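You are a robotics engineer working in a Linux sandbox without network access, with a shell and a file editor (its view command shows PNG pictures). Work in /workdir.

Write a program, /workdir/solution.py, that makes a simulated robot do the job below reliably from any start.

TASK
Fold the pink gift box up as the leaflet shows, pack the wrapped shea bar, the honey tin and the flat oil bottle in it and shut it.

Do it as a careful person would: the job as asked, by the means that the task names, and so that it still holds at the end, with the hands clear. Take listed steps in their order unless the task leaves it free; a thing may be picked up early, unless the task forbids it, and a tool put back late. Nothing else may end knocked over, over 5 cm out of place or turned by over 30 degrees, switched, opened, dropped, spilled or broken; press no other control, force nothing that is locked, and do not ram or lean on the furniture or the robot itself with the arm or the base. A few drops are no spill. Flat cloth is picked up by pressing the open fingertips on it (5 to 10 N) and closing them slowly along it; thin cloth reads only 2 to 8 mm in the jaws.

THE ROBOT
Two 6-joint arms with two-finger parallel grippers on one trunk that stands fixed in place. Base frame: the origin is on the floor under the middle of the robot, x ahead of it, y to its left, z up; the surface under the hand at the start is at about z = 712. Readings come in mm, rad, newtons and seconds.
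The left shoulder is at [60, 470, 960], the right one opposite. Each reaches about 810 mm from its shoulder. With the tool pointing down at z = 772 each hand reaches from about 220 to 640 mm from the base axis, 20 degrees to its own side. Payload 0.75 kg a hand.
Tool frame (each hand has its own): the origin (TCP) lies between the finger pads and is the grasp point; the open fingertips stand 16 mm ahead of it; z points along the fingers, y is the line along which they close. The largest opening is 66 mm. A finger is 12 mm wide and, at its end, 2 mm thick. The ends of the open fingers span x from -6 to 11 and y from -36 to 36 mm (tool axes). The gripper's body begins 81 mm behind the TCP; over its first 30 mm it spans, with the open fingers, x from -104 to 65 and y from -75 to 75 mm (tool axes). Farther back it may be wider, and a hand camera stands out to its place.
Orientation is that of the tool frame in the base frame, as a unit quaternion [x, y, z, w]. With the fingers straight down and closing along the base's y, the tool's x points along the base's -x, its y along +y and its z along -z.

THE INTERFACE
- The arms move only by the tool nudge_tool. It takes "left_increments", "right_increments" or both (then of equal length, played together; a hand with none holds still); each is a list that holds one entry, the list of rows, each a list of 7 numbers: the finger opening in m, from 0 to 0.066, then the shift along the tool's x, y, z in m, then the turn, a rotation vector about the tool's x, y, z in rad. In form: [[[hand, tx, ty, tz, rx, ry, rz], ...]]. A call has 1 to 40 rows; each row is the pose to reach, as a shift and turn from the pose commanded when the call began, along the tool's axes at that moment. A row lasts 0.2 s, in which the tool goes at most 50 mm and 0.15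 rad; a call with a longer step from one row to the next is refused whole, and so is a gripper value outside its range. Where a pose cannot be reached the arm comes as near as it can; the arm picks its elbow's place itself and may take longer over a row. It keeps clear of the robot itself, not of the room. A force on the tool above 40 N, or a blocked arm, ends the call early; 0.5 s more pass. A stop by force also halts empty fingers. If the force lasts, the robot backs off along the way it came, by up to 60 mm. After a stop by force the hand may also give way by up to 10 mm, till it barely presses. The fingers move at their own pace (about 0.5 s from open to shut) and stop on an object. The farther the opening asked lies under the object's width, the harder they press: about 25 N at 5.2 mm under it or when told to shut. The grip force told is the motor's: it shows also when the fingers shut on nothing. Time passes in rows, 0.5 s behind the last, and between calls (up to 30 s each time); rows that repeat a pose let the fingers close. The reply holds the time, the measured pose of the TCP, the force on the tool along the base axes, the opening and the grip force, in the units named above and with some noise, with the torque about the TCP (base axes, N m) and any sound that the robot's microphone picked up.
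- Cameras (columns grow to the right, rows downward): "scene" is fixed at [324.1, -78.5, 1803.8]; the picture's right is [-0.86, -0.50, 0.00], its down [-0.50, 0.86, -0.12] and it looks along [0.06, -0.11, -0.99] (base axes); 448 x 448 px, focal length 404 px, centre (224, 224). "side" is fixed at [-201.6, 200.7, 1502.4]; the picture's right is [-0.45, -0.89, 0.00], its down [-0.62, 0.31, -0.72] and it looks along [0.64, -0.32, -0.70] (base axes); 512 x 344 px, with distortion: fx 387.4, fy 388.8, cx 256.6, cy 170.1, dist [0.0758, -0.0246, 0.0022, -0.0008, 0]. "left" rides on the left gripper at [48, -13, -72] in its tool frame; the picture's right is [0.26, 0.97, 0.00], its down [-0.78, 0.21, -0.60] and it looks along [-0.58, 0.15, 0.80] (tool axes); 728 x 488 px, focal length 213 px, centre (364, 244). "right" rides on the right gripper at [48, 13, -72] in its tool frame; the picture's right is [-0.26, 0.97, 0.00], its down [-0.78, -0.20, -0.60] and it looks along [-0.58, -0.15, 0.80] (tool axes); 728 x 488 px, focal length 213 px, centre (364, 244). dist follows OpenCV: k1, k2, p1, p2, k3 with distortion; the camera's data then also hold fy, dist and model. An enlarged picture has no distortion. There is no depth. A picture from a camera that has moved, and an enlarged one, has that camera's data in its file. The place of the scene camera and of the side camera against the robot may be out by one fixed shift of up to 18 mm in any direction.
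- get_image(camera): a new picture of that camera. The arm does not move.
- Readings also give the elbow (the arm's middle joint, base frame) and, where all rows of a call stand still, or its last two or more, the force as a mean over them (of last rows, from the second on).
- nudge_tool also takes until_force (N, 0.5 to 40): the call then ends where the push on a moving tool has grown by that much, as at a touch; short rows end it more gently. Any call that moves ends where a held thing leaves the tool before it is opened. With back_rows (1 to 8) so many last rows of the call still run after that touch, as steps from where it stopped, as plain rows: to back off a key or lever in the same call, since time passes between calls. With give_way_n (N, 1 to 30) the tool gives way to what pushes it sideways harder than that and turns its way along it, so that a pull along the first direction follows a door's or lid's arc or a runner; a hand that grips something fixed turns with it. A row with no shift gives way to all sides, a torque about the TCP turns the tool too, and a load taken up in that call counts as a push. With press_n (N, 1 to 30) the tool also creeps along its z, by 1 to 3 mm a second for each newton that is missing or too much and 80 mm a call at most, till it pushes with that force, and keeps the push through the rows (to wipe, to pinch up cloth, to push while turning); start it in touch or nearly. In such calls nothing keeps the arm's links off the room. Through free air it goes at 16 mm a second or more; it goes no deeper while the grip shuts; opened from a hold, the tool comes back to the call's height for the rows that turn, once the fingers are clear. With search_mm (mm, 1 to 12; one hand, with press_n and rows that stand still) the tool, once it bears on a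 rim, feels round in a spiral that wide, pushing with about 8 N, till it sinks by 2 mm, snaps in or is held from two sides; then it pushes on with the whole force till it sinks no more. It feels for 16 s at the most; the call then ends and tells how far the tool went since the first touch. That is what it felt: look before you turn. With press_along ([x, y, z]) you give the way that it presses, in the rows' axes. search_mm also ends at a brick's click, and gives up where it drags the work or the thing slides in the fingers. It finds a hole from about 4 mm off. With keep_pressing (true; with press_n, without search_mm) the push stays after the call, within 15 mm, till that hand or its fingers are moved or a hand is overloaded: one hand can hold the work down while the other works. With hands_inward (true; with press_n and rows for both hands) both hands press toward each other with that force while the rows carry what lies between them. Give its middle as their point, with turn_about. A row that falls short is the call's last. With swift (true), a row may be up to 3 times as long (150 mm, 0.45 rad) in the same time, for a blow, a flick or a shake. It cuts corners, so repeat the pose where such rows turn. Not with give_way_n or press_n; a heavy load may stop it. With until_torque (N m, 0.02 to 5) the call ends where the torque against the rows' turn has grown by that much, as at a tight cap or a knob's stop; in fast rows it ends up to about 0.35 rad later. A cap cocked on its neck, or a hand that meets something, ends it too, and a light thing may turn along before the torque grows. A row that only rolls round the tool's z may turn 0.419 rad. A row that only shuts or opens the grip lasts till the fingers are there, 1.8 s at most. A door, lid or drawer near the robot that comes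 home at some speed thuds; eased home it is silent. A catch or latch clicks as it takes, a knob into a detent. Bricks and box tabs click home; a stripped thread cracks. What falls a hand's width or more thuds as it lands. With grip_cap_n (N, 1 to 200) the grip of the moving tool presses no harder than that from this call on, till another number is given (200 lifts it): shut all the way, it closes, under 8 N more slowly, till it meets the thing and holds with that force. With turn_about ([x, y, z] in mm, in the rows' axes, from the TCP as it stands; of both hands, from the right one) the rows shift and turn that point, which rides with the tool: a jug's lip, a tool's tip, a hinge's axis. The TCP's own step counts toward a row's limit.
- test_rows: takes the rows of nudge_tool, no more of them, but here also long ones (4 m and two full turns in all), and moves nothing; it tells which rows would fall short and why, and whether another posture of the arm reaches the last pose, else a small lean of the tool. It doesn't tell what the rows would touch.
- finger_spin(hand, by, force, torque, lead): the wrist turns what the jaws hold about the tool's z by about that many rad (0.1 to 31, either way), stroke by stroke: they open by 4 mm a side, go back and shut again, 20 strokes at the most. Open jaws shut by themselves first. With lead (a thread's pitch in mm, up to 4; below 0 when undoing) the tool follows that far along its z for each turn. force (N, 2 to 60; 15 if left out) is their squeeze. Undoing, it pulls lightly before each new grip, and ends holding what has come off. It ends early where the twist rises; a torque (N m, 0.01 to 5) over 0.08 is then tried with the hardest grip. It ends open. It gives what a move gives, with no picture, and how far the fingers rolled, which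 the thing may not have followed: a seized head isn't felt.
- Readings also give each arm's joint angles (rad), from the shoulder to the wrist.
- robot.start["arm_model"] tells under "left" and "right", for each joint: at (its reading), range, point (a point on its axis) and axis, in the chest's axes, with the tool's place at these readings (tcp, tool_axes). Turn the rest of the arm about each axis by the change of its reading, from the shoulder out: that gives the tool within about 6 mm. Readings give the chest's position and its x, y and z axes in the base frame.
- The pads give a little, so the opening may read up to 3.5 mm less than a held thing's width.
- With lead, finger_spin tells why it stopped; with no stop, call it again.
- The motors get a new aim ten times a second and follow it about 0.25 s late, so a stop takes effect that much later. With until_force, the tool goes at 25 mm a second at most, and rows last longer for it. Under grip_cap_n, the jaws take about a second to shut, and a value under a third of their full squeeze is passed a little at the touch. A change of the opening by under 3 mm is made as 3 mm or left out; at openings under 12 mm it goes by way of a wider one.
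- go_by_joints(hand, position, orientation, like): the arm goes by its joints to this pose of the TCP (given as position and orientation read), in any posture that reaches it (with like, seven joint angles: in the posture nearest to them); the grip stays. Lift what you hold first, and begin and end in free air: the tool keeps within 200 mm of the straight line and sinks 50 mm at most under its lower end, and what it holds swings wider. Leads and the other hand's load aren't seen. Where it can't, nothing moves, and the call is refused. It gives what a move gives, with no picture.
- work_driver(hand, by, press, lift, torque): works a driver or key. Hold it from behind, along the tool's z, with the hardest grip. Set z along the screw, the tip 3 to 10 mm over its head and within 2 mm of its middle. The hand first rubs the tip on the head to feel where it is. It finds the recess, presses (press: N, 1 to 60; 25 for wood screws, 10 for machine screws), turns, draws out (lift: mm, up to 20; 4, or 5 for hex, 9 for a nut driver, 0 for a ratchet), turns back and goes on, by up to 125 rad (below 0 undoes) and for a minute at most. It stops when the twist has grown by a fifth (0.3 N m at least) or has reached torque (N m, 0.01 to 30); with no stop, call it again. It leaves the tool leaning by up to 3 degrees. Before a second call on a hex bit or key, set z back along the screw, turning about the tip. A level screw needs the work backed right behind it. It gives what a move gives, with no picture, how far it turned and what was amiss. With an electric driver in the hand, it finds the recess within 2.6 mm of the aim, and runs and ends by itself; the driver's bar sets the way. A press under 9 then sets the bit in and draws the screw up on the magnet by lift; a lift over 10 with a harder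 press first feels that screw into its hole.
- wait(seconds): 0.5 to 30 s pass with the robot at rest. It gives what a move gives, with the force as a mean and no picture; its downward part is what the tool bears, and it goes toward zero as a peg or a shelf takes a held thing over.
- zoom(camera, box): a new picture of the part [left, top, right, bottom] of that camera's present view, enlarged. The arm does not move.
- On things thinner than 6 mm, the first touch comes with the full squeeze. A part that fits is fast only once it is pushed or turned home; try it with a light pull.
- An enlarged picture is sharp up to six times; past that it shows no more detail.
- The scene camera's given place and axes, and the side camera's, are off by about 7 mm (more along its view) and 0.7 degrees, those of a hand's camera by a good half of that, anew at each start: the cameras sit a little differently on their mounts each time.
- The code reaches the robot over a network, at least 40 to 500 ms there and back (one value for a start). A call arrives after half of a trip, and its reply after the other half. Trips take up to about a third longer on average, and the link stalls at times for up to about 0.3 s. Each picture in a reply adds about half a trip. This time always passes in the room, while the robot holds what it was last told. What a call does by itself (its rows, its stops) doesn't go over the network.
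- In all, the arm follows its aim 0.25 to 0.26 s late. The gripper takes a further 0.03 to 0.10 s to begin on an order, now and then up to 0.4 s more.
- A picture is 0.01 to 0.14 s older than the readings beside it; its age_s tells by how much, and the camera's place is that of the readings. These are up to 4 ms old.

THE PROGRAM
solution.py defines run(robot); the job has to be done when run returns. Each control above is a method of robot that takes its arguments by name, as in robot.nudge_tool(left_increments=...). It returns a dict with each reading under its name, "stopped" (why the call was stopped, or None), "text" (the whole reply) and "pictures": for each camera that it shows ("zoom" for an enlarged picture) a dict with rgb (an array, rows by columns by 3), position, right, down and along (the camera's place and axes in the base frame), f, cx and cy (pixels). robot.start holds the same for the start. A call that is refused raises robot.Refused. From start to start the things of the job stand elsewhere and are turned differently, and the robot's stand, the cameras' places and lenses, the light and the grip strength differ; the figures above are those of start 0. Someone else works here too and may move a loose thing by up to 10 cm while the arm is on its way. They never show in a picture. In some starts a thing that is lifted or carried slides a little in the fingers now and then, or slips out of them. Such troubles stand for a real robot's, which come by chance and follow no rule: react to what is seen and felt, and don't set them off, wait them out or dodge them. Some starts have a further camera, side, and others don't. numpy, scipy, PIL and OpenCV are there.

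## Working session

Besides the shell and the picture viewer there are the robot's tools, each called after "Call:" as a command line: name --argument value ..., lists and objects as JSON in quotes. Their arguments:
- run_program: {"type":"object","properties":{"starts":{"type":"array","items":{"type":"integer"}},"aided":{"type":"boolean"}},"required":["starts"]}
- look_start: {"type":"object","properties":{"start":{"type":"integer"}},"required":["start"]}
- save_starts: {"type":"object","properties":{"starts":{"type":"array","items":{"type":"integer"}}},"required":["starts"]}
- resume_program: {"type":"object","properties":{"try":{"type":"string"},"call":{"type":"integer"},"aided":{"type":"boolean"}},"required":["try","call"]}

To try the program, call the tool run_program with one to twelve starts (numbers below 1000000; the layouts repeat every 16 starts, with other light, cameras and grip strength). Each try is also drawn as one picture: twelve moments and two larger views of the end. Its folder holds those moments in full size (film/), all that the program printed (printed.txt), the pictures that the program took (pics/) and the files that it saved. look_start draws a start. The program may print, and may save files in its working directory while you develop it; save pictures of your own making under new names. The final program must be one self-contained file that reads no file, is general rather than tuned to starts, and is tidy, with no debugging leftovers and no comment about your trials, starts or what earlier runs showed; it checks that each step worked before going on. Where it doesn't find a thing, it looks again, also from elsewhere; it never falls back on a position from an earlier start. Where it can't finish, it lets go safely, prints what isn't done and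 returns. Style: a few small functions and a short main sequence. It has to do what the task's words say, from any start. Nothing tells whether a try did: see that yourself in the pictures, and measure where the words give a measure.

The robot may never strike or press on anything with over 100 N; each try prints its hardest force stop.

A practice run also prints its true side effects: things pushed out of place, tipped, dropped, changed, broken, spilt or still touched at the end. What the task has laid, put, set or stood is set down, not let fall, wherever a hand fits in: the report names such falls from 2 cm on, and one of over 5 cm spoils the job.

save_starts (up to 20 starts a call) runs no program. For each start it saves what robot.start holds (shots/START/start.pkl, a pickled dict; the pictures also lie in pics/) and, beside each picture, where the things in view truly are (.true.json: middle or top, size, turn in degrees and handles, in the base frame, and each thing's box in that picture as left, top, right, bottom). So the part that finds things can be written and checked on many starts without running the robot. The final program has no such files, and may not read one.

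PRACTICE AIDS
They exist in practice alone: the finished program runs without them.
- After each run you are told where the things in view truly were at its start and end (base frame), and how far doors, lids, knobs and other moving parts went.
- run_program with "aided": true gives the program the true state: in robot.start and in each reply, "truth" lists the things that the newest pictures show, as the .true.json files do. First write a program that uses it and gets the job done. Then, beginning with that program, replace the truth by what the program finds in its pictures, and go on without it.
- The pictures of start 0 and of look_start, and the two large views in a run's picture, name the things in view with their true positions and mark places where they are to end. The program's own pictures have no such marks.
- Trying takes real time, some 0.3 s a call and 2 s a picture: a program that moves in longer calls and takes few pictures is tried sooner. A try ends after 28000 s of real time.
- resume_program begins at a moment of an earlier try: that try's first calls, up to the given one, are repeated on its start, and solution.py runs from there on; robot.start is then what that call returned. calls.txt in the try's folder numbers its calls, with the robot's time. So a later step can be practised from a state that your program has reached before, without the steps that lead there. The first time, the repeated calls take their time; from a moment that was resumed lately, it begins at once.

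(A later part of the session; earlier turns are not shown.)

```bash
cd /workdir; cat src/i_fold.py
```

```text
# ---- Folding ---------------------------------------------------------------------------------------------------------

def hold(rig, arm, y, least=15, grip=66):
    """Pins the box to the table on its middle line, the wrist leaning out of the other hand's way."""
    point = rig.box.at(0, y, CARD)
    rig.press(arm, point, leaning(arm, point, [rig.box.way(0, -arm.side)], least), grip, 15)


def straddling(anchor, out, R, tilt, width, grip=None):
    """One fingertip on the anchor and the other that far outward, with the hand tilted inward."""
    swing = spin(np.cross(out, UP), tilt)
    tip = anchor + swing @ out * width / 2 + 2 * np.sin(np.radians(max(tilt, 0))) * UP
    return tip, swing @ R, width if grip is None else grip


def stance(rig, arm, name, inset):
    """The best way to straddle a crease: its leeway, the anchor, the way out, the hand's axes and its greatest tilt."""
    box, options = rig.box, []
    out = box.way(*PANELS[name][2])
    for top, foot, roll in product((30, 24, 18), FLAPS[name][1], (np.eye(3), FLIP)):
        anchor, R = box.at(*foot, CARD) - inset * out, axes(-UP, out) @ roll
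        leeway = rig.leeway(arm, [straddling(anchor, out, R, tilt, 66) for tilt in (-5, 12, top)])
        options.append((leeway, anchor, out, R, top))
        if leeway > 0.05:
            break
    return max(options, key=lambda option: min(option[0], 0.05) + option[4] / 1000)


def pin(rig, arm, anchor, out, R, height):
    """Pins the card with one fingertip while the other stands on the table at a flap's edge; returns the anchor."""
    rig.travel(arm, *straddling(anchor + 6 * out + (18 + height) * UP, out, R, -5, 66))
    anchor = anchor + rig.touch(arm, *straddling(anchor + 6 * out + 2.8 * UP, out, R, -5, 66), 6)
    arm.push = -2 * UP
    rig.move(arm, *straddling(anchor - 2 * out + 2.2 * UP, out, R, -4.5, 66), speed=3, hold=1)
    anchor = anchor + out * (out @ (arm.pose()[0] - arm.aim[0]) - 3)
    arm.push = -22 * UP
    rig.play({arm: [straddling(anchor, out, R, -3, 66)] * 2})
    return anchor


def close_over(rig, arm, anchor, out, R, tilt, last):
    """Shuts the jaws step by step around the pinning fingertip while the flap yields."""
    for _ in range(8):
        goal = max(last, arm.width - 9)
        if arm.width > last + 2 and arm.squeeze < 3.5:
            rig.play({arm: [straddling(anchor, out, R, tilt, (arm.width + 2 * goal) / 3, goal - 2)] * 2}, grip_cap_n=8)


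def release(rig, arm, anchor, out, R, tilt):
    """Unpins the card, lets the flap spring back as the jaws open, and draws the hand away."""
    arm.push = 0 * UP
    rig.move(arm, straddling(anchor + 2 * UP, out, R, tilt, arm.width)[0], grip=arm.width, hold=1)
    widths = np.linspace(arm.width, 66, 3 + int((66 - arm.width) / 8))[1:]
    rig.play({arm: [straddling(anchor + (4 + (width - arm.width) / 10) * UP, out, R, tilt, width) for width in widths]})
    rig.move(arm, spared(arm.aim[0] - 24 * arm.aim[1][:, 2] + 20 * UP, arm.aim[1], 3), speed=15)


def stroke(rig, arm, name, angle):
    """Pins the card behind a crease with one fingertip and lifts the flap's edge with the other by tilting the hand."""
    length = FLAPS[name][0]
    reach, rise = length * along(angle)
    inset = min(64 - reach, 34)
    _, planned, out, R, top = stance(rig, arm, name, inset)
    anchor, path = pin(rig, arm, planned, out, R, rise), []
    inset -= max(0, (anchor - planned) @ out)
    for tilt in (*np.linspace(-2.7, -2, 5), *np.linspace(1, top, 6)):
        lead = np.arcsin(min(0.7, (rise + inset * along(tilt)[1]) / length))
        width = length * np.cos(lead) + inset * along(tilt)[0] - 2
        path.append(straddling(anchor, out, R, tilt, width, width - 10))
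    rig.play({arm: path}, grip_cap_n=10.5 if angle < 19 else 8)
    if angle > 19 and name != "inner":
        close_over(rig, arm, anchor, out, R, top, inset * along(110)[1] / along(110 - top)[1] + 4)
        rig.call("wait", seconds=2)
    release(rig, arm, anchor, out, R, top)


def crease(rig, arm, name, angle):
    """Pins the card with one fingertip and bends a standing flap far over with the other."""
    length = FLAPS[name][0]
    inset = min(length + 3, 60 - length * along(angle)[0])
    _, anchor, out, R, top = stance(rig, arm, name, inset)
    rig.travel(arm, *straddling(anchor + 60 * UP, out, R, 0, 66))
    anchor = anchor + rig.touch(arm, *straddling(anchor, out, R, 0, 66))
    arm.push = -20 * UP
    rig.move(arm, hold=1)
    close_over(rig, arm, anchor, out, R, 0, 52)
    rig.play({arm: [straddling(anchor, out, R, tilt, arm.width, arm.aim[2]) for tilt in np.linspace(0, top, 7)]})
    bend = 132 if name == "flap" else 162  # the lid's flap keeps some spring, which holds the lid shut
    close_over(rig, arm, anchor, out, R, top, inset * along(bend)[1] / along(bend - top)[1])
    rig.call("wait", seconds=5 if name in SIDES else 1)
    release(rig, arm, anchor, out, R, top)


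def fold_flap(rig, arm, name, least):
    """Works a flap up until it stays at that angle or more."""
    for _ in range(9):
        box = look(rig, arm, name)
        angle = box.angles[name] + (box.angles["top"] if name == "inner" else 0)
        if angle >= least:
            return
        if angle < 50:
            stroke(rig, arm, name, max(angle, 0))
        else:
            crease(rig, arm, name, angle)
            least -= 1.5
    raise Failed("a flap does not stay up")


def pinch_and_lead(rig, arm, path, opening, parting, back=0, way=None):
    """Takes a panel by its faces at the first pose, coming that way or fingers first, leads it on and lets it go.

    To set a crease, it dwells at the last pose and follows the panel so many poses back as it springs."""
    tip, R, _ = path[0]
    rig.travel(arm, tip - 38 * (R[:, 2] if way is None else way), R, opening)
    rig.guarded(arm, arm.line(tip, speed=10) + [(tip, R, opening)], rows=6)
    rig.play({arm: path[:1] * 4}, grip_cap_n=20)
    rig.play({arm: path + path[-1:]})
    if back:
        rig.call("wait", seconds=1.5)
        rig.play({arm: path[:-back - 1:-1]})
    rig.withdraw(arm, parting)


def sliding(box, place, part, sx, y, roll):
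    """Path of a hand that holds a side at y and slides the box that part of the way to a place."""
    side, tool = ("side", sx), axes([-sx, 0, 0], UP) @ roll
    boxes = [box.towards(place, share) for share in np.linspace(0, part, 22)]
    return [(*moved.on(side, [sx * 116, y, 0], {side: 90}, tool), 0) for moved in boxes]


def slide(rig, place):
    """Takes the box by a standing side and slides it to a place."""
    arm = rig.right
    rig.park(rig.left)
    for _ in range(5):
        box = look(rig, arm)
        if box.near(place, 10, 3):
            return
        sides = [sx for sx in (1, -1) if box.angles["side", sx] >= min(50, max(map(box.angles.get, SIDES)))]
        ways = [(part, sliding(box, place, part, *grasp))
                for part in (1, 0.5) for grasp in product(sides, (0, 30, -30), (np.eye(3), FLIP))]
        part, path = max(ways, key=lambda way: min(0.05, arm.room(way[1][::3])))
        pinch_and_lead(rig, arm, path, 66, 56)
        there = box.towards(place, part)
        rig.tracker.assume(Tracker.PLACE, [*there.origin[:2], there.yaw])
    raise Failed("the blank does not come to its place")


def look_after(rig, arm, place):
    """Measures the box with one hand's camera, and slides it back first if it has strayed from its place."""
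    rig.park(rig.other(arm))
    if not look(rig, arm).near(place, 30, 12):
        slide(rig, place)
        rig.park(rig.other(arm))
        look(rig, arm)
    return rig.box


def fetch_blank(rig):
    """Draws the blank to a handy distance, raises one side as a handle and slides it within reach of both hands."""
    arm = rig.right
    rig.park(rig.left)
    for _ in range(5):
        box = look(rig, arm)
        leeways = {side: min(stance(rig, arm, side, 16)[0], 0.1) + box.angles[side] / 1000 for side in SIDES}
        side = max(SIDES, key=leeways.get)
        crept = box.at(-65 * side[1], 0)  # the loose blank creeps away from the side being raised
        if crept[0] > 250 and box.origin[0] < 412 and leeways[side] > 0.02 or box.angles[side] > 50:
            fold_flap(rig, arm, side, 53)
            return slide(rig, SIDE_PLACE)
        way = unit(SIDE_PLACE.origin - box.origin)
        drag(rig, arm, box.at(0, 40, CARD), way)
        rig.tracker.assume(Tracker.PLACE, [*(box.origin + 45 * way)[:2], box.yaw], [30, 30, 8])
    raise Failed("neither side of the blank is within reach")


def fold_sides(rig):
    """Stands both sides up, with the left hand holding the blank down."""
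    look_after(rig, rig.left, SIDE_PLACE)
    hold(rig, rig.left, -150)
    for side in SIDES:
        fold_flap(rig, rig.right, side, 86)


def fold_ear(rig, arm, sx, sy):
    """Takes an ear by its faces and turns it far in, so that it rests across the side."""
    ear, side = ("ear", sx, sy), ("side", sx)
    for _ in range(4):
        box = look(rig, arm, ear)
        if box.angles[ear] > 77:
            return
        stages = through([(90, box.angles[ear]), (88, 75), (86, 157)], 11)
        tool = axes([-sx, -0.1 * sy, 0], UP)
        path = [(*box.on(ear, [117.5 * sx, 99 * sy, 0], {side: a, ear: b}, tool), 0) for a, b in stages]
        pinch_and_lead(rig, arm, arm.best_roll(path), 40, 18, back=8)
        rig.tracker.assume(ear, 85)
    raise Failed("an ear does not stay in")


def fold_ears(rig):
    """Turns the back ears in with the right hand and the front ears with the left."""
    slide(rig, WORKPLACE)
    for arm, sy, pinned in ((rig.right, 1, -150), (rig.left, -1, 190)):
        look_after(rig, rig.other(arm), WORKPLACE)
        hold(rig, rig.other(arm), pinned)
        for sx in (1, -1):
            fold_ear(rig, arm, sx, sy)


def rolling(box, wall, bend, tilt, beyond, opened):
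    """One fingertip on the inner wall as it rolls in; opened, the other stands that far beyond the front wall's foot."""
    out, facing = box.way(0, -1), wall + bend
    u, z = (48.1 * along(wall) + 6.9 * along(wall + bend * (0.2 + bend / 600)) + 46 * along(facing)
            + 2.5 * along(facing - 90) - 14 * along(max(facing, 113 + tilt)))
    width, swing = (beyond - u) * opened, spin(np.cross(out, UP), tilt)
    return box.at(-60, -71.7 - u, CARD / 2 + max(z, 2)) + swing @ out * width / 2, swing @ axes(-UP, out), width


def propping(box, wall):
    """Open jaws, the outer finger against the top of the front wall."""
    u, z = 48.1 * along(wall) + 3 * along(wall - 90) - 14 * along(max(wall, 55))
    return straddling(box.at(-60, -71.7 - u, max(z, 3)), box.way(0, 1), axes(-UP, box.way(0, -1)), 35, 66)


def roll_path(box):
    """Path of a hand that raises the front wall, flat or half folded, and rolls the inner wall over it and down."""
    out, front, bent = box.way(0, -1), min(box.angles["front"], 82), box.angles["top"] + box.angles["inner"]
    stages = through([(82, 98, 0, 16, 1), (82, 135, 0, 12, 1), (88, 178, 0, 3, 1)], (6, 8))
    down = [rolling(box, *stage) for stage in stages[:-1]]
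    if front + bent > 115:
        path = [propping(box, wall) for wall in np.linspace(front - 8, 85, 10)]
        tip, R, grip = path[0]
        approach = [(tip - far * R[:, 2], R, grip) for far in (55, 40, 30, 20, 10, 0)]
        return approach + path + between(path[-1], down[4], 8) + down[5:]
    stages = [(max(wall, front), min(bent + more, 88), tilt, 0, 0)
              for wall, more, tilt in ((0, 0, -30), (24, 16, -30), (55, 22, -28), (82, 32, -8))]
    path = [rolling(box, *stage) for stage in through([*stages, (82, 98, 0, 16, 1)], (5, 5, 6, 6))[:-1]]
    tip, R, grip = path[0]
    return [(tip + far * out + max(far - 10, 0) * UP, R, grip) for far in (20, 15, 10, 7, 4, 0)] + path + down


def roll_front_in(rig, box):
    """With the left hand, rolls the inner wall over the ears, and draws the box a little nearer by the doubled wall."""
    arm = rig.left
    path = arm.best_roll(roll_path(box))
    rig.travel(arm, *path[0])
    rig.play({arm: path[:14]}, grip_cap_n=200)
    rig.follow(arm, path[14:-4])
    arm.push = -8 * UP
    rig.play({arm: [(box.at(-60, -68.3, 18), path[-1][1], 0)] * 4})
    arm.push = 0 * UP
    rig.play({arm: [(arm.pose()[0], *arm.aim[1:])] * 4}, grip_cap_n=8)
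    rig.withdraw(rig.right)
    there = box.towards(LAST_PLACE, 1)
    rig.move(arm, there.at(-60, -68.3, arm.aim[0][2] - TABLE - 2), there.R @ box.R.T @ arm.aim[1], speed=4, hold=2)
    rig.tracker.assume(Tracker.PLACE, [*there.origin[:2], there.yaw])
    for name in LOCKED:
        rig.tracker.assume(name, {"top": 60, "inner": 120}.get(name, 89))


def bear_down(rig, arm, top, inward):
    """Presses on the front wall's top, harder and harder while the fingers stay on it, and lifts them again."""
    rig.move(arm, top + 10 * UP, speed=15, hold=1)
    rig.move(arm, top + 3 * UP, speed=3, hold=1)
    for force in (10, 16, 20, 23, 26, 28, 30, 32):
        if arm.trail() < 10 and arm.force[2] < 33.5:
            arm.push = force * (inward * (not rig.clicks) - UP)
            rig.move(arm, hold=2)
            rig.call("wait", seconds=2)
    rig.call("wait", seconds=5)
    arm.push = 0 * UP
    rig.play({arm: [(arm.pose()[0], *arm.aim[1:])] * 2})
    rig.move(arm, np.r_[arm.aim[0][:2], TABLE + 72], speed=6)


def press_tabs_home(rig):
    """With the right hand, presses on the front wall's top until both tabs have clicked into their slots."""
    arm = rig.right
    box = look(rig, arm)
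    rig.travel(arm, box.at(62, 10, 85), lean(azimuth(box.way(1, 0)), 25, 270), 0, over=TABLE + 80)
    rig.move(arm, box.at(62, -66, 72))
    for y in (-66.5, -66.5, -64, -69):
        if not rig.clicks:
            bear_down(rig, arm, box.at(62, y, 52), box.way(0, 1) * (0.4 if rig.left.width > 12 else 0.1))
    rig.move(arm, box.at(62, 10, 85))


def lock_front(rig):
    """Raises the front wall, rolls the inner wall over the ears and presses its tabs into the base."""
    if not rig.clicks:
        if not rig.right.push.any():
            look(rig, rig.right, "front", "inner")
            hold(rig, rig.right, 190)
        if rig.box.angles["front"] < 12:
            fold_flap(rig, rig.left, "inner", 22)
        box = look_after(rig, rig.right, WORKPLACE)
        hold(rig, rig.right, 35, least=35, grip=12)
        roll_front_in(rig, box)
        press_tabs_home(rig)
        rig.park(rig.right)
        rig.withdraw(rig.left, 30)
    if not rig.clicks:
        raise Failed("the front wall's tabs have not taken")
    for name in LOCKED:
        rig.tracker.assume(name, 89)
    if look(rig, rig.left, "front").angles["front"] < 80:
        rig.clicks = 0
        raise Failed("the front wall does not stand")


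def hold_base(rig):
    """Pins the base with the left hand, unless that is there already."""
    if not rig.left.push.any():
        look_after(rig, rig.left, LAST_PLACE)
        hold(rig, rig.left, -3, least=20)


def check_back(rig, rest):
    """Sees that the back wall has come to rest at about that angle."""
    rig.tracker.assume("back", rest)
    if abs(look(rig, rig.right, "back", "lid").angles["back"] - rest) > 15:
        raise Failed("the back wall does not stay where it was put")


def raise_back(rig):
    """Tips the flap off the table, takes the lid by it and pulls the back wall upright against its ears."""
    hold_base(rig)
    if look(rig, rig.right, "back", "lid").angles["back"] > 8:
        lay_lid_down(rig)
    fold_flap(rig, rig.right, "flap", 14)
    box = rig.box
    start = max(box.angles["back"], 0), max(box.angles["lid"], 0), 43, 26
    stages = through([start, (30, 6, 14, 29), (60, 6, 0, 31), (98, 6, -16, 31)], 7)
    tool = axes([0, -1, 0], UP)
    path = [(*box.on("flap", [0, 252.4 + r, 0], {"back": a, "lid": b, "flap": c}, tool), 0) for a, b, c, r in stages]
    pinch_and_lead(rig, rig.right, path, 34, 30, back=14, way=box.way(0, -1, -0.1))
    rig.tracker.assume("flap", 4)
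    check_back(rig, 42)


def lay_lid_down(rig):
    """Presses the lid onto the table until it stays there."""
    hold(rig, rig.right, 150, least=0)
    rig.call("wait", seconds=15)
    rig.tracker.assume("lid", 0)
    check_back(rig, 3)


def crease_lid(rig):
    """Bends the lid's wings and flap in, for which the table has to back the lid."""
    hold_base(rig)
    lay_lid_down(rig)
    for name, least in ((("wing", 1), 86), (("wing", -1), 86), ("flap", 69)):
        fold_flap(rig, rig.right, name, least)


def lift_lid(rig):
    """Lifts the lid by one of its wings, so that it stays high enough for fingers to get under it."""
    arm = rig.right
    for _ in range(5):
        box = look(rig, arm, "back")
        if box.angles["back"] + box.angles["lid"] > 15:
            return
        stages = through([(max(box.angles["back"], 0), 0), (15, 4), (35, 4), (74, 4)], 4)
        tool = spin([1, 0, 0], -40) @ axes(-UP, np.array([1, 0, 0]))
        paths = [[(*box.on("lid", [82.5 * sx, 189.5, 18], {"back": a, "lid": b}, tool @ roll), 0) for a, b in stages]
                 for sx in (1, -1) for roll in (np.eye(3), FLIP)]
        pinch_and_lead(rig, arm, max(paths, key=lambda path: rig.leeway(arm, path)), 30, 20, back=8)
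        rig.tracker.assume("back", 21)
    raise Failed("the lid does not stay up")


def on_lid(box, back, lid, r, off):
    """A point that far off the lid's outer face, r from its crease."""
    return box.on("lid", [0, 119.5 + r, -off], {"back": back, "lid": lid})[0]


def push_lid(rig, path):
    """Reaches behind the lid with the right hand and pushes it along a path."""
    rig.travel(rig.right, *path[0])
    rig.guarded(rig.right, path)


def restore_back(rig):
    """Stands the back wall up against its ears again, so that its crease takes."""
    hold_base(rig)
    lift_lid(rig)
    box = rig.box
    low = max(box.angles["back"] - 15, 6.5), max(box.angles["lid"] - 5, 0)
    stages = through([(*low, 190, 6, 42), (*low, 160, 6, 42), (*low, 113, 6, 42),
                      (45, 5, 85, 6, 50), (70, 7, 45, 5, 52), (92, 8, 15, 4, 48)], (3, 4, 4, 4, 4))
    path = [(on_lid(box, *place), lean(azimuth(box.way(0, 1)), tilt, 180), 66) for *place, tilt in stages]
    push_lid(rig, path)
    rig.call("wait", seconds=3)
    rig.play({rig.right: path[:2:-1]})
    rig.withdraw(rig.right)
    check_back(rig, 42)


def packed(box, item, slack):
    """Whether a thing was set down near its slot and lies clear of where the lid's wings and flap come down."""
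    x, y = box.local(item.footprint()).T
    near = item.boxed and np.linalg.norm(box.local(item.place) - item.slot) < slack
    return near and abs(x).max() < 75 and -58 < y.min() and y.max() < 70


def pack(rig):
    """Sets the things in their slots one by one, until all are seen there."""
    for _ in range(9):
        view = find_items(rig)
        if all(packed(rig.box, item, 25) for item in rig.items):
            return
        outside = [item for item in rig.items if not packed(rig.box, item, 11)]
        item = min(outside, key=lambda item: np.linalg.norm(item.place - rig.box.origin[:2]))
        box = look_after(rig, rig.left, LAST_PLACE)
        relocate(rig, view, item, [(box.at(*item.slot)[:2], box.yaw)])
    raise Failed(f"the {outside[0].name} is not in its place")


def brace_front(rig, box):
    """Sets the left fingertips against the front wall, so that the box cannot slide away from a push on its lid."""
    out = box.way(0, -1)
    tip, R, grip = rig.left.best_roll([(box.at(0, -73, 38), spin(np.cross(out, UP), -42) @ axes(-UP, out), 0)])[0]
    rig.travel(rig.left, tip + 15 * out, R, grip)
    rig.move(rig.left, tip, speed=3, hold=1)


def astride(box, back, lid, r=61, off=2, tilt=None, width=66):
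    """One fingertip on the lid; unless told otherwise, the other stands behind the back wall and keeps it from giving."""
    out = box.way(0, 1)
    return straddling(on_lid(box, back, lid, r, off), out, axes(-UP, -out), -(tilt or 97 - lid), width)


def swing_lid(rig, box):
    """Swings the lid over the box, with the back wall first if the lid is bent so far that its wings would hit the ears."""
    low = max(box.angles["back"] - 13, 24), max(box.angles["lid"] - 5, 0)
    if box.angles["lid"] < 20:
        stages = [(*low, 165, 6, 42, 66), (*low, 113, 6, 42, 66), (45, 8, 95, 6, 48, 66), (70, 20, 66, 4, 50, 66),
                  (90, 40, 61, 2, 50, 66)]
    else:
        stages = [(*low, 165, 6, 42, 25), (*low, 60, 6, 45, 25), (*low, 14, 6, 48, 25), (92, 50, 14, 2, 48, 25)]
    push_lid(rig, [astride(box, *stage) for stage in through([*stages, (90, 58, 61, 2, 39, 66)], 6)])


def tuck_flap(rig, box):
    """Bends the flap in with the left fingertips while the right ones lower the lid, until the flap is behind the wall."""
    left, right = rig.arms

    def on_flap(lid, flap, r):
        return box.on("flap", [0, 252.4 + r, -3], {"back": 90, "lid": lid, "flap": flap})[0], left.aim[1], 0

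    rest = min(box.angles["flap"], 80)
    rig.move(left, box.at(0, -88, 55), speed=8)
    rig.move(left, *on_flap(65, rest - 20, 58), speed=8)
    rig.move(right, *astride(box, 90, 65), speed=6)
    for flap, r in ((rest - 20, 31), (rest, 30), (rest + 15, 25), (rest + 35, 22), (135, 21)):
        rig.move(left, *on_flap(65, flap, r), speed=5, hold=1)
    for lid, flap in ((68, 132), (71, 129), (74, 125), (77, 120)):
        rig.play({left: [on_flap(lid, flap, 21)] * 2, right: [astride(box, 90, lid + 2)] * 2})
    rig.move(left, box.at(0, -100, 68), speed=10)


def shut_lid(rig):
    """Swings the lid over, tucks its wings and flap in, presses it down and sees that it stays."""
    arm = rig.right
    rig.park(rig.left)
    box = look(rig, arm, "back", "lid")
    if box.angles["back"] + box.angles["lid"] < 160:
        look(rig, arm, "flap")
        box = look_after(rig, rig.left, LAST_PLACE)
        brace_front(rig, box)
        swing_lid(rig, box)
        tuck_flap(rig, box)
    else:
        rig.travel(arm, *astride(box, 90, 65, 50))
    rig.guarded(arm, [astride(box, 90, lid) for lid in (79, 82, 85, 88, 90, 92, 93, 93, 93)])
    rig.call("wait", seconds=10)
    rig.move(arm, *astride(box, 90, 82, 58), speed=1)
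    rig.withdraw(arm)
    for name in ("back", "lid", "flap"):
        rig.tracker.assume(name, 89)
    rig.park(rig.left)
    rig.call("wait", seconds=10)
    angles = look(rig, arm, "back", "lid").angles
    if angles["back"] + angles["lid"] < 174:
        raise Failed("the lid has sprung open")
```

View /workdir/runs/109_start137/film.png

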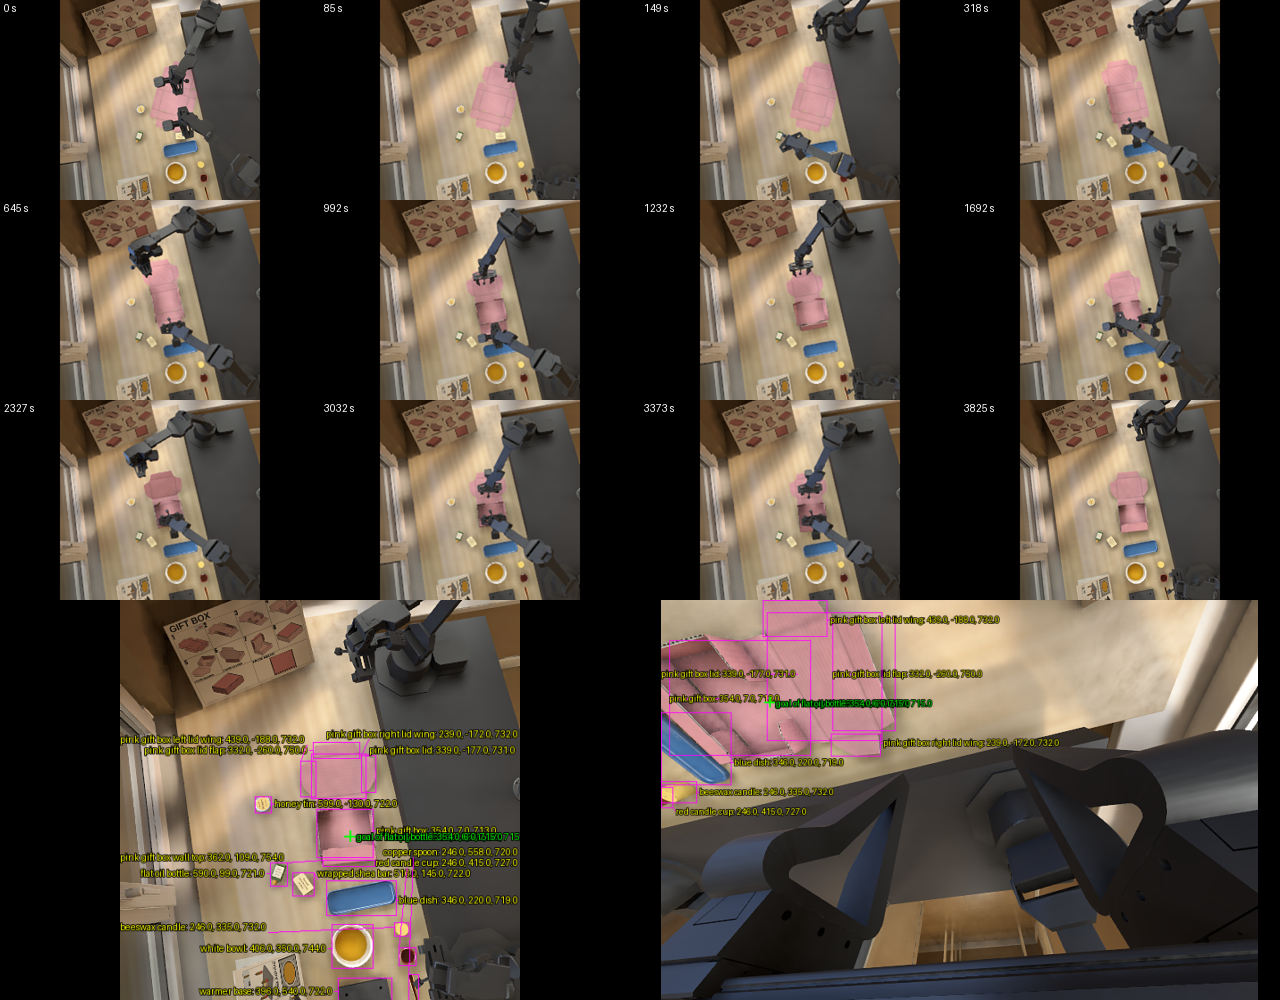

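```bash
cd /workdir; cat src/z_main.py src/f_rig.py src/b_arm.py; ls runs/109_start137 runs/109_start137/pics | head -30; head -c 1500 runs/109_start137/calls.txt
```

```text
# ---- The job ---------------------------------------------------------------------------------------------------------

STEPS = [(calibrate, "finding the blank"), (clear_the_way, "making room for the blank"),
         (fetch_blank, "bringing the blank within reach"), (fold_sides, "raising the sides"),
         (fold_ears, "turning the ears in"), (lock_front, "locking the front wall"),
         (raise_back, "raising the back wall"), (crease_lid, "bending the lid's wings and flap in"),
         (restore_back, "raising the back wall again"), (pack, "packing the gifts"), (shut_lid, "shutting the lid")]


def attempt(rig, step, what):
    """Does a step, letting go and beginning it anew if it fails; returns whether it got done."""
    for _ in range(6):
        try:
            step(rig)
            return True
        except (Failed, rig.robot.Refused, ValueError) as trouble:
            print(f"Trouble {what}: {trouble}")
            rig.let_go()
    return False


def run(robot):
    rig = Rig(robot)
    for done, (step, what) in enumerate(STEPS):
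        if not attempt(rig, step, what):
            print("Not done: " + ", ".join(what for _, what in STEPS[done:]))
            return
    rig.park(*rig.arms)
    print("The box is folded, packed and shut.")


# ---- Moving ----------------------------------------------------------------------------------------------------------

class Rig:
    """Both arms, the cameras, and what is known about the box and the things to pack."""

    def __init__(self, robot):
        self.robot = robot
        self.left, self.right = self.arms = Arm("left", robot.start), Arm("right", robot.start)
        self.scene = View(robot.start["pictures"]["scene"])
        self.tracker, self.items, self.clicks = Tracker(self.arms), gifts(), 0

    @property
    def box(self):
        return self.tracker.box

    def other(self, arm):
        return self.right if arm is self.left else self.left

    def leeway(self, arm, path):
        """How well a path keeps within the arm's reach and clear of the other hand; below zero if it does not."""
        return min(arm.room(path), (gap(path, [self.other(arm).aim]) - 15) / 300)

    def call(self, tool, **arguments):
        reply = getattr(self.robot, tool)(**arguments)
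        self.clicks += reply["text"].count("click")
        if "left_position" in reply:
            for arm in self.arms:
                arm.update(reply)
        return reply

    def play(self, paths, **options):
        """Runs the arms along their paths together."""
        count = max(len(path) for path in paths.values())
        plans = {arm: arm.commands(path + path[-1:] * (count - len(path))) for arm, path in paths.items()}
        rows = {arm: [arm.told] for arm in paths}
        for step in range(count):
            parts = max(rows_between(rows[arm][-1], plans[arm][step], 48, 0.145) for arm in paths)
            for arm in paths:
                rows[arm] += between(rows[arm][-1], plans[arm][step], parts)
        for first in range(1, max(map(len, rows.values())), 40):
            for arm in paths:
                p0, R0 = arm.told[:2]
                options[arm.name + "_increments"] = [[
                    [float(np.clip(grip, 0, 66)) / 1000, *((p - p0) @ R0 / 1000).tolist(), *turn_of(R0.T @ R).tolist()]
                    for p, R, grip in rows[arm][first:first + 40]]]
            reply = self.call("nudge_tool", **options)
            for arm in paths:
                arm.told, arm.aim = rows[arm][:first + 40][-1], paths[arm][-1]
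                arm.sure &= "out of reach" not in reply["text"]
            if reply["stopped"]:
                for arm in self.arms:
                    arm.push, arm.sure = 0 * UP, False
                    arm.rest_here()
                raise Stopped(reply["stopped"])

    def move(self, arm, tip=None, R=None, grip=None, speed=30, hold=0, **options):
        path = arm.line(tip, R, grip, speed)
        self.play({arm: path + path[-1:] * hold}, **options)

    def resync(self, arm):
        """Gives the motors a known aim again, in free air."""
        if arm.room([arm.aim]) > 0.1:
            p, R = arm.told[:2]
            self.call("go_by_joints", hand=arm.name, position=p.tolist(), like=np.insert(arm.q, 2, 0).tolist(),
                      orientation=Rotation.from_matrix(R).as_quat().tolist())
            arm.sure = True

    def travel(self, arm, tip, R, grip=None, over=None):
        """Goes up, across above the box, and down to a pose."""
        if arm.push.any():
            self.withdraw(arm)
        over = over or max(self.box.rims()[:, 2].max() + 40, TABLE + 70)
        start, end = np.r_[arm.aim[0][:2], max(over, arm.aim[0][2])], np.r_[tip[:2], max(over, tip[2])]
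        path = arm.line(start) + arm.across(start, end, R, arm.aim[2] if grip is None else grip)
        if not arm.sure or arm.trail() > 7:
            self.play({arm: path})
            self.resync(arm)
            path = [arm.aim]
        self.play({arm: path + arm.line(tip, R, start=path[-1], speed=20)})

    def follow(self, arm, path, most=25):
        """Follows a path against a springy load, pushing the harder the farther the fingertips trail."""
        for first in range(0, len(path), 2):
            self.play({arm: path[first:first + 2]})
            J = arm.effect(arm.q, arm.aim[0])[:3, :6]
            arm.push = arm.push + 0.8 * np.linalg.solve(J / STIFFNESS @ J.T + 0.3 * np.eye(3), arm.aim[0] - arm.pose()[0])
            arm.push = arm.push * min(1, most / max(np.linalg.norm(arm.push), 1))

    def guarded(self, arm, path, rows=3):
        """Follows a path and stops if something holds the hand back."""
        for first in range(0, len(path), rows):
            self.play({arm: path[first:first + rows]})
            if arm.trail() > 14:
                raise Stopped(f"the {arm.name} hand was held back")

    def touch(self, arm, tip, R, grip, force=3):
        """Lowers the hand onto what lies at that pose; returns the shift to where it was met."""
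        self.move(arm, tip + 7 * UP, R, grip, speed=15)
        arm.push = -force * UP
        self.move(arm, tip, speed=4, hold=1)
        return (arm.pose()[0] - tip) * UP

    def press(self, arm, tip, R, grip, force):
        """Goes to what lies at that pose and stays pressed on it."""
        self.travel(arm, tip + 10 * UP - 20 * R[:, 2], R, grip)
        rise = self.touch(arm, tip, R, grip)
        arm.push = -force * UP
        self.move(arm, tip + rise, hold=1)

    def withdraw(self, arm, grip=None):
        """Eases off, opens as far as told and draws the fingers back along themselves."""
        arm.push = 0 * UP
        self.move(arm, grip=grip, hold=0 if grip is None else 2)
        self.move(arm, spared(arm.aim[0] - 28 * arm.aim[1][:, 2], arm.aim[1], 3), speed=12)

    def park(self, *arms):
        """Takes hands out of each other's way and out of the scene camera's view."""
        for arm in arms:
            tip = np.array([260, 400 * arm.side, 1000])
            if np.linalg.norm(arm.aim[0] - tip) > 40:
                self.travel(arm, tip, lean(90 * arm.side, 0, 90 * arm.side))

    def let_go(self):
        """Frees both hands from whatever they touch and takes them away."""
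        for _ in range(3):
            with suppress(Stopped, self.robot.Refused):
                for arm in sorted(self.arms, key=lambda arm: arm.push.any()):
                    arm.rest_here()
                    arm.push = 0 * UP
                    self.move(arm, arm.aim[0] + 3 * UP, grip=min(66, arm.width + 14), hold=2)
                    self.move(arm, spared(arm.aim[0] + 20 * UP - 15 * arm.aim[1][:, 2], arm.aim[1], 12), grip=66, speed=5)
                return self.park(*self.arms)

    def picture(self, arm):
        return View(self.call("get_image", camera=arm.name)["pictures"][arm.name], arm)

    def overview(self, x, y, half):
        """An enlarged picture of a part of the table from the scene camera, with the hands out of its way."""
        self.park(*self.arms)
        size = self.scene.rgb.shape[0]
        half = min(half * self.scene.f / (self.scene.position[2] - TABLE), size / 2)
        corner = np.clip(self.scene.project(np.array([x, y, TABLE])) - half, 0, size - 2 * half)
        reply = self.call("zoom", camera="scene", box=[int(edge) for edge in (*corner, *(corner + 2 * half))])
        view = View(reply["pictures"]["zoom"])
        self.tracker.place(view)
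        return view


# ---- The arms --------------------------------------------------------------------------------------------------------

class Arm:
    """One arm: its kinematics, the error of its readings and the pose it was last told."""

    def __init__(self, name, start):
        model = start["arm_model"][name]
        chest = np.array(start["chest position"], float)
        self.name = name
        self.side = 1 if name == "left" else -1
        self.eye = np.array([48, -13 * self.side, -72]) - TIP  # its camera, from the fingertips
        self.rest = np.array(model["at"])[JOINTS]
        self.range = np.array(model["range"])[JOINTS] + [0.04, -0.04]
        self.range[[2, 4], 0] = 0.22  # clear of the stretched elbow and of the straight wrist
        self.points = np.array(model["point"])[JOINTS] + chest
        self.axes = np.array([unit(model["axis"][j]) for j in JOINTS])
        self.tcp = np.array(model["tcp"]) + chest
        self.tool = Rotation.from_matrix(np.array(model["tool_axes"]).T).as_matrix()
        self.error = np.zeros(18)  # joint zeros, base shift and turn, camera shift and turn
        self.update(start)
        self.push = np.zeros(3)  # force that the fingertips are to exert
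        self.aim, self.sure = (None, None, 66.0), False
        self.rest_here()

    def update(self, reply):
        self.read = (np.array(reply[self.name + "_position"], float),
                     Rotation.from_quat(reply[self.name + "_orientation"]).as_matrix())
        self.q = np.array(reply[self.name + "_joint angles"])[JOINTS]
        self.width = reply[self.name + "_gripper_width"]
        self.squeeze = reply[self.name + "_gripper_force"]
        self.force = np.array(reply[self.name + "_force"], float)

    def chain(self, q):
        """TCP, tool axes, and a point and the direction of each joint's axis."""
        R, shift, points, directions = np.eye(3), np.zeros(3), [], []
        for point, axis, angle in zip(self.points, self.axes, q - self.rest):
            points.append(R @ point + shift)
            directions.append(R @ axis)
            step = turn(axis * angle)
            shift = shift + R @ (point - step @ point)
            R = R @ step
        return R @ self.tcp + shift, R @ self.tool, np.array(points), np.array(directions)

    def effect(self, q, point):
        """How joint angles and a shift and turn of the arm's base move a point that rides on the tool."""
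        _, _, points, directions = self.chain(q)
        eye = np.eye(3)
        return np.block([[np.cross(directions, point - points).T, eye, np.cross(eye, point - points[1]).T],
                         [directions.T, 0 * eye, eye]])

    def true_chain(self, q):
        p, R, points, directions = self.chain(q + self.error[:6])
        tilt = turn(self.error[9:12])
        return tilt @ (p - points[1]) + points[1] + self.error[6:9], tilt @ R, points, directions

    def corrected(self, read, q):
        """The true TCP and tool axes behind a reading."""
        p, R = self.chain(q)[:2]
        true_p, true_R = self.true_chain(q)[:2]
        return read[0] + true_p - p, true_R @ R.T @ read[1]

    def pose(self):
        """Where the fingertips truly are, and the tool's axes."""
        p, R = self.corrected(self.read, self.q)
        return p + R @ TIP, R

    def solve(self, tip, R, q, bounded=False):
        """Joint angles near q that put the fingertips there, and by how much they miss.

        Bounded, the joints keep inside their ranges, and the tool rather leans than misses its place."""
        low, high = self.range.T if bounded else (-9, 9)
        weight = 30 if bounded else 200
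        for _ in range(40):
            q = np.clip(q, low, high)
            p, now, points, directions = self.true_chain(q)
            p = p + now @ TIP
            miss = np.r_[tip - p, weight * turn_of(R @ now.T)]
            J = np.vstack([np.cross(directions, p - points).T, weight * directions.T])
            J = J * ~((q <= low) & (miss @ J < 0) | (q >= high) & (miss @ J > 0))
            step = np.linalg.solve(J.T @ J + 9 * np.eye(6), J.T @ miss)
            if np.abs(step).max() < 5e-5:
                break
            q = q + step * min(1, 0.4 / np.abs(step).max())
        return np.clip(q, low, high), np.linalg.norm(miss)

    def posture(self, tip, R):
        """Joint angles for a pose, elbow up and with the wrist unwound."""
        away = tip - 216 * R[:, 2] - self.points[1]
        ahead = self.tcp - self.points[1]
        waist = self.rest[0] + np.arctan2(away[1], away[0]) - np.arctan2(ahead[1], ahead[0])
        q = np.array([waist, 0.6, 1.2, 0.0, 1.2, 0.0])
        q[5] = turn_of(self.chain(q)[1].T @ R)[2] * np.sign(self.axes[5] @ self.tool[:, 2])
        q = self.solve(tip, R, q)[0]
        return (q + np.pi) % (2 * np.pi) - np.pi

    def stretch(self, pose):
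        """The distance from shoulder to wrist, as a share of the most."""
        wrist = pose[0] - 216 * pose[1][:, 2]
        return np.linalg.norm(wrist - self.points[1]) / np.linalg.norm(np.diff(self.points[[1, 2, 4]], axis=0), axis=1).sum()

    def room(self, path):
        """How far, in rad, a path keeps from the ends of the joints' ranges; below zero if it is out of reach."""
        q, least = self.posture(*path[0][:2]), np.inf
        for tip, R, _ in path:
            q, miss = self.solve(tip, R, q)
            least = min(least, (q - self.range[:, 0]).min(), (self.range[:, 1] - q).min(), 1 - miss, off_trunk(tip, R) / 100)
        return least

    def best_roll(self, path):
        """Of the two rolls that give the same grip, the path in that one which leaves the joints more room."""
        return max(([(tip, R @ roll, grip) for tip, R, grip in path] for roll in (np.eye(3), FLIP)), key=self.room)

    def trail(self):
        """How far the fingertips are from their aim."""
        return np.linalg.norm(self.pose()[0] - self.aim[0])

    def sag(self, q):
        """How far each joint gives under the arm's own weight."""
        p, R, points, directions = self.chain(q)
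        weights = ((points[2], 9.1, 2), (points[4], 4.9, 3), (p - 90 * R[:, 2] - 2 * R[:, 0], 2.6, 6))
        return sum((np.cross(at - points, -weight * UP) * directions).sum(1) * (np.arange(6) < borne)
                   for at, weight, borne in weights) / STIFFNESS

    def rest_here(self):
        """Takes the present pose as the aim; what the motors were last told is guessed, if that is no longer sure."""
        if not self.sure:
            self.told = self.chain(self.q - self.sag(self.q))[:2]
        self.aim_q, self.lag, self.strain = self.q, np.zeros(6), np.zeros(6)
        self.aim = (*self.pose(), self.aim[2])

    def line(self, tip=None, R=None, grip=None, speed=30, start=None):
        """Evenly spaced poses from the present aim (or from start) to a new one."""
        start = start or self.aim
        end = [old if new is None else new for old, new in zip(start, (tip, R, grip))]
        return between(start, end, rows_between(start, end, speed, min(0.11, speed / 100)))

    def across(self, start, end, R, grip, speed=35):
        """Poses that lead from one point to another at an even slope, while the wrist turns the way its joints allow."""
        q0, q1, path = self.solve(start, self.aim[1], self.aim_q, bounded=True)[0], self.posture(end, R), []
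        steps = int(max(np.linalg.norm(end - start) / speed, np.abs(q1 - q0).max() / 0.12)) + 1
        for t in np.arange(1, steps + 1) / steps:
            p, M = self.true_chain(q0 + (q1 - q0) * t)[:2]
            path.append((spared(np.r_[(p + M @ TIP)[:2], start[2] + t * (end[2] - start[2])], M, 12), M, grip))
        return path

    def commands(self, path):
        """The poses to tell the motors so that the fingertips follow a path in spite of errors and friction."""
        out = []
        for tip, R, grip in path:
            q, miss = self.solve(tip, R, self.aim_q)
            if miss > 1 or (np.minimum(q - self.range[:, 0], self.range[:, 1] - q) < 0).any():
                q = self.solve(tip, R, self.aim_q, bounded=True)[0]
            strain = self.effect(q, tip)[:3, :6].T @ self.push / STIFFNESS
            self.lag = np.clip(self.lag + (q + strain - self.aim_q - self.strain) / np.radians(0.15), -1, 1)
            self.aim_q, self.strain = q, strain
            sag = self.sag(q)
            out.append((*self.chain(q + strain - sag + self.lag * (DEAD_BAND + 0.56 * np.abs(sag)))[:2], grip))
        return out
runs/109_start137:
calls.txt
film
film.png
pics
printed.txt
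solution.py

runs/109_start137/pics:
000_left.json
000_left.png
000_right.json
000_right.png
000_scene.json
000_scene.png
000_side.json
000_side.png
009_zoom.json
009_zoom.png
012_left.json
012_left.png
017_left.json
017_left.png
020_left.json
020_left.png
022_left.json
022_left.png
025_left.json
025_left.png
028_left.json
1 7.2 s nudge_tool
2 8.1 s go_by_joints
3 9.2 s nudge_tool
4 16.4 s nudge_tool
5 17.3 s go_by_joints
6 18.4 s nudge_tool
7 18.6 s zoom
8 23.1 s nudge_tool
9 23.3 s get_image
10 27.3 s nudge_tool
11 28.2 s go_by_joints
12 29.3 s nudge_tool
13 29.5 s get_image
14 36.9 s nudge_tool
15 37.1 s get_image
16 41.2 s nudge_tool
17 41.4 s get_image
18 46.2 s nudge_tool
19 46.4 s get_image
20 51.6 s nudge_tool
21 51.8 s get_image
22 57.5 s nudge_tool
23 65.9 s nudge_tool
24 66.0 s get_image
25 69.8 s nudge_tool
26 70.7 s go_by_joints
27 71.8 s nudge_tool
28 72.2 s get_image
29 78.0 s nudge_tool
30 78.2 s get_image
31 84.8 s nudge_tool
32 85.0 s get_image
33 92.4 s nudge_tool
34 92.6 s get_image
35 97.2 s nudge_tool
36 97.3 s get_image
37 102.3 s nudge_tool
38 102.5 s zoom
39 108.7 s nudge_tool
40 108.9 s get_image
41 110.4 s nudge_tool
42 112.1 s nudge_tool
43 114.8 s nudge_tool
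44 117.8 s nudge_tool
45 119.0 s nudge_tool
46 119.9 s nudge_tool
47 121.2 s nudge_tool
48 122.7 s nudge_tool
49 124.2 s nudge_tool
50 128.4 s nudge_tool
51 128.6 s zoom
52 137.6 s nudge_tool
53 137.8 s get_image
54 139.2 s nudge_tool
55 140.9 s nudge_tool
56 143.6 s nudge_tool
57 148.8 s nudge_tool
58 150.1 s nudge_tool
59 151.0 s nudge_tool
60 152.3 s nudge_tool
61 153.8 s nudge_tool
62 155.3 s nudge_tool
63 164.1 s nudge_tool
64 166.6 s nudge_tool
65 166.8 s zoom
66 171.7 s nudge_tool
67 171.9 s get_image
68 176.8 s nudge_tool
69 177.0 s get_image
70 180.2 s nudge_tool
71 180.3 s get_image
72 186.1 s nudge_to
```

```bash
cd /workdir; cat dev/b2.sh dev/l2.sh dev/x.sh; cat dev/h2.py; grep -n -i "click\|stopped\|left the tool" runs/109_start137/calls.txt | cut -c1-220 | head -60
```

```text
#!/bin/sh
# build solution.py from src, the harness and the arguments of go()
cd /workdir; cat src/*.py dev/h2.py > solution.py; echo "def run(robot): go(robot,$1)" >> solution.py; python3 -m py_compile solution.py
#!/bin/sh
# compact log2 of a run
grep -vE "travel|fit .* True" /workdir/runs/$1/log2.txt | sed -E 's/(tin|bottle|bar)\([^)]*\)?//g; s/ +/ /g' | cut -c1-${W:-170}
#!/bin/sh
# build solution.py from src, the harness and an experiment on stdin
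cd /workdir; cat src/*.py dev/h2.py - > solution.py; python3 -m py_compile solution.py

# ---------------------------------------------------------------- development harness
import builtins,pickle,re,sys,time,traceback
np.set_printoptions(precision=1, suppress=True, linewidth=220)
_LOG=open('log.txt','w'); _LOG2=open('log2.txt','w')
def log2(*a,**k): builtins.print(*a,**k,file=_LOG2,flush=True)
def print(*a,**k): builtins.print(*a,**k,file=_LOG,flush=True); log2(*a,**k)
SHORT={('side',-1):('left side','LS'),('side',1):('right side','RS'),('ear',-1,-1):('left front ear','LFE'),('ear',1,-1):('right front ear','RFE'),('ear',-1,1):('left back ear','LBE'),('ear',1,1):('right back ear','RBE'),'front':('front wall','FW'),'top':('wall top','WT'),'inner':('inner wall','IW'),'back':('back wall','BW'),'lid':('lid','LID'),'flap':('lid flap','FLAP'),('wing',-1):('left lid wing','LW'),('wing',1):('right lid wing','RW')}
D=dict(n=0,clock=0,seen={},last={},step=0); _T0=time.time()
def tang(k):
    t=D['seen'].get('pink gift box '+SHORT[k][0]); return t and t['now']
def tr(full=True):
    b=D['seen'].get('pink gift box'); cur={}
    if b: cur['box']='(%d %d %d y%d t%d)'%(*b['centre'],b['yaw'],b['tilt'])
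    cur.update({k:'%s=%d'%(v[1],round(tang(k))) for k,v in SHORT.items() if tang(k) is not None})
    for k in('honey tin','flat oil bottle','wrapped shea bar'):
        t=D['seen'].get(k)
        if t and not full: cur[k]='%s(%d %d %d y%d t%d)'%(k.split()[-1],*t['centre'],t.get('yaw',0),t.get('tilt',0))
    last=D['last']
    if not full: D['last']=cur
    return ' '.join(v for k,v in cur.items() if (full and not v.endswith('=0')) or (not full and last.get(k)!=v))
def save(g):
    d=dict(D=D,state=g.tracker.state,cov=g.tracker.cov,arms=[a.__dict__ for a in g.arms],items=[(i.place,i.yaw,i.boxed) for i in g.items],
           rest={k:v for k,v in g.__dict__.items() if isinstance(v,(int,float,bool,tuple)) and k!='arms'})
    with open('states.pkl','ab') as f: pickle.dump(d,f)
_call=Rig.call
def call(g,tool,**k):
    try: r=_call(g,tool,**k)
    except g.robot.Refused as e: D['n']+=1; print('   REFUSED',tool,e); raise
    D['n']+=1; D['clock']=r.get('clock',D['clock']); D['seen'].update({x['name']:x for x in r.get('truth') or []})
    m=[l for l in r['text'].split('\n') if not re.match('clock|left_|right_|chest |(left|right) joints allow|[0-9.]+ times|taken|stopped in|stops so far|$',l)]
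    if m and tool not in('zoom','get_image'): print('   TEXT',D['n'],[l[:150] for l in m])
    return r
Rig.call=call
_play=Rig.play
def play(g,paths,**o):
    try: _play(g,paths,**o)
    finally:
        for a in paths:
            p,R=a.pose(); b=g.box; f=sys._getframe(1); names=[]
            while len(names)<2: 
                if f.f_code.co_name not in('move','wrapped'): names.append(f.f_code.co_name)
                f=f.f_back
            log2(D['n'],a.name[0].upper(),'%.0fs'%D['clock'],'/'.join(names),(p-b.origin)@b.R,'e',(p-a.aim[0])@b.R,'F',np.round(a.force).astype(int),'w',a.width,'%.0fN'%a.squeeze,tr(False))
Rig.play=play
_fit=Tracker.fit
def fit(T,view,loose=()):
    ok=_fit(T,view,loose); (log2 if ok else print)('   fit',D['n'],ok); return ok
Tracker.fit=fit
_update=Tracker.update
def update(T,views,loose=()):
    with open('looks.pkl','ab') as f: pickle.dump(dict(n=D['n'],state=T.state.copy(),cov=T.cov.copy(),loose=loose,truth={k:tang(k) for k in SHORT},box=D['seen'].get('pink gift box'),
        views=[(v.arm and v.arm.name,v.reading,v.given[0]) for v in views]),f)
    return _update(T,views,loose)
Tracker.update=update
_match=Item.match
def match(it,*a,**k):
    r=_match(it,*a,**k)
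    if k.get('alone'): it.score=r[0]
    return r
Item.match=match
def est(g,loose):
    b=g.box; t=D['seen'].get('pink gift box'); s='(%d %d y%.0f)'%(*b.origin[:2],b.yaw)
    if t:
        s+=' err %s %.1f'%(b.origin[:2]-t['centre'][:2],(b.yaw-t['yaw']+180)%360-180)
    for k in CREASES:
        if k in loose or (tang(k) is not None and abs(tang(k)-b.angles[k])>6): s+=' %s=%.0f'%(SHORT[k][1],b.angles[k])+('/%.0f'%tang(k) if tang(k) is not None else '')
    return s
def wrap(name):
    f=globals()[name]
    def wrapped(g,*a,**k):
        save(g); n=D['n']; lab=' '.join(x.name.split()[-1] if isinstance(x,(Arm,Item)) else SHORT[x][1] if isinstance(x,(str,tuple)) and all(isinstance(y,(str,int)) for y in x) and x in SHORT else '%.0f'%x if isinstance(x,(int,float)) else '' for x in a)
        try: r=f(g,*a,**k)
        except Exception as e: print(n,name,lab,'RAISED',repr(e)[:120],tr()); raise
        more=''
        if name=='look': more=est(g,a[1:])
        elif name in('find_items','take','set_down','drag'):
            for i in g.items if name=='find_items' else [x for x in a if isinstance(x,Item)]:
                t=D['seen'].get(i.name); more+=' %s s%.2f'%(i.name.split()[-1],getattr(i,'score',0))+(' %s%s t%d'%(np.round(t['centre']).astype(int),np.round(i.place-t['centre'][:2]).astype(int) if name!='set_down' else '',t.get('tilt',0)) if t else ' %s'%i.place)
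            if name!='find_items': more+=' w%.1f'%a[0].width
        elif name in('press_tabs_home','roll_front_in','swing_lid','tuck_flap','press_lid'): more=tr()
        print(n,'%ds'%D['clock'],name,lab.strip(),more); return r
    globals()[name]=wrapped
for _n in 'look stroke crease pinch_and_lead take set_down drag hold roll_front_in press_tabs_home swing_lid tuck_flap find_items'.split(): wrap(_n)
def resume(robot,run,n):
    f=open('/workdir/runs/%s/states.pkl'%run,'rb')
    while True:
        d=pickle.load(f)
        if d['D']['n']==n: break
    start=robot.start; first=pickle.load(open('/workdir/runs/%s/start.pkl'%run,'rb')); pickle.dump(first,open('start.pkl','wb'))
    class B: start=first
    g=Rig(B); g.robot=robot; g.__dict__.update(d['rest']); D.update(d['D']); k=len(d['state']); g.tracker.state[:k]=d['state']; g.tracker.cov[:k,:k]=d['cov']
    for a,x in zip(g.arms,d['arms']): a.__dict__.update({k:v for k,v in x.items() if k not in('error','range')})
    for i,x in zip(g.items,d['items']): i.place,i.yaw=x[:2]; i.boxed=x[-1] if len(x)>2 else False; i.score=0
    return g
def attempt(rig,step,what,tries=[4]):
    for _ in range(tries[0]):
        try: step(rig); return True
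        except (Failed,rig.robot.Refused) as t: print('Trouble',what,str(t)[:100]); rig.let_go()
    return False
def go(robot,frm=None,until=99,step=None,tries=2):
    attempt.__defaults__[0][0]=tries
    if frm: g=resume(robot,*frm)
    else: pickle.dump(robot.start,open('start.pkl','wb')); g=Rig(robot); D['seen'].update({x['name']:x for x in robot.start.get('truth') or []})
    try:
        for i,(s,what) in enumerate(STEPS):
            if (D['step'] if step is None else step)<=i<=until:
                D['step']=i; save(g); print('=====',i,s.__name__,'call',D['n'],'%ds'%D['clock'],'real %ds'%(time.time()-_T0),tr())
                if not attempt(g,s,what): print('GAVE UP'); break
        else: g.park(*g.arms)
    except Exception: print(traceback.format_exc())
    D['step']+=1; save(g); print('===== end call',D['n'],'%ds'%D['clock'],'real %ds'%(time.time()-_T0),tr())
def borrow(robot,run,n,**angles):
    """A rig at a moment of a try without harness, with the calibration of another try on the same start."""
    g=resume(robot,run,n); D['seen'].update({x['name']:x for x in robot.start.get('truth') or []})
    r=g.call('wait',seconds=0.5)
    for a in g.arms: a.push=0*UP; a.rest_here(); a.aim=(*a.aim[:2],a.width)
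    for k,v in angles.items(): g.tracker.assume(k,v)
    return g
def finish(g,*steps,tries=3):
    attempt.__defaults__[0][0]=tries
    try:
        for s in steps:
            print('=====',s.__name__,'call',D['n'],tr()); save(g)
            if not attempt(g,s,s.__name__): print('GAVE UP'); break
    except Exception: print(traceback.format_exc())
    save(g); print('===== end call',D['n'],'%ds'%D['clock'],'real %ds'%(time.time()-_T0),tr())
```

```bash
cd /workdir; dev/b2.sh "until=5,tries=4"
```

```text
(no output)
```

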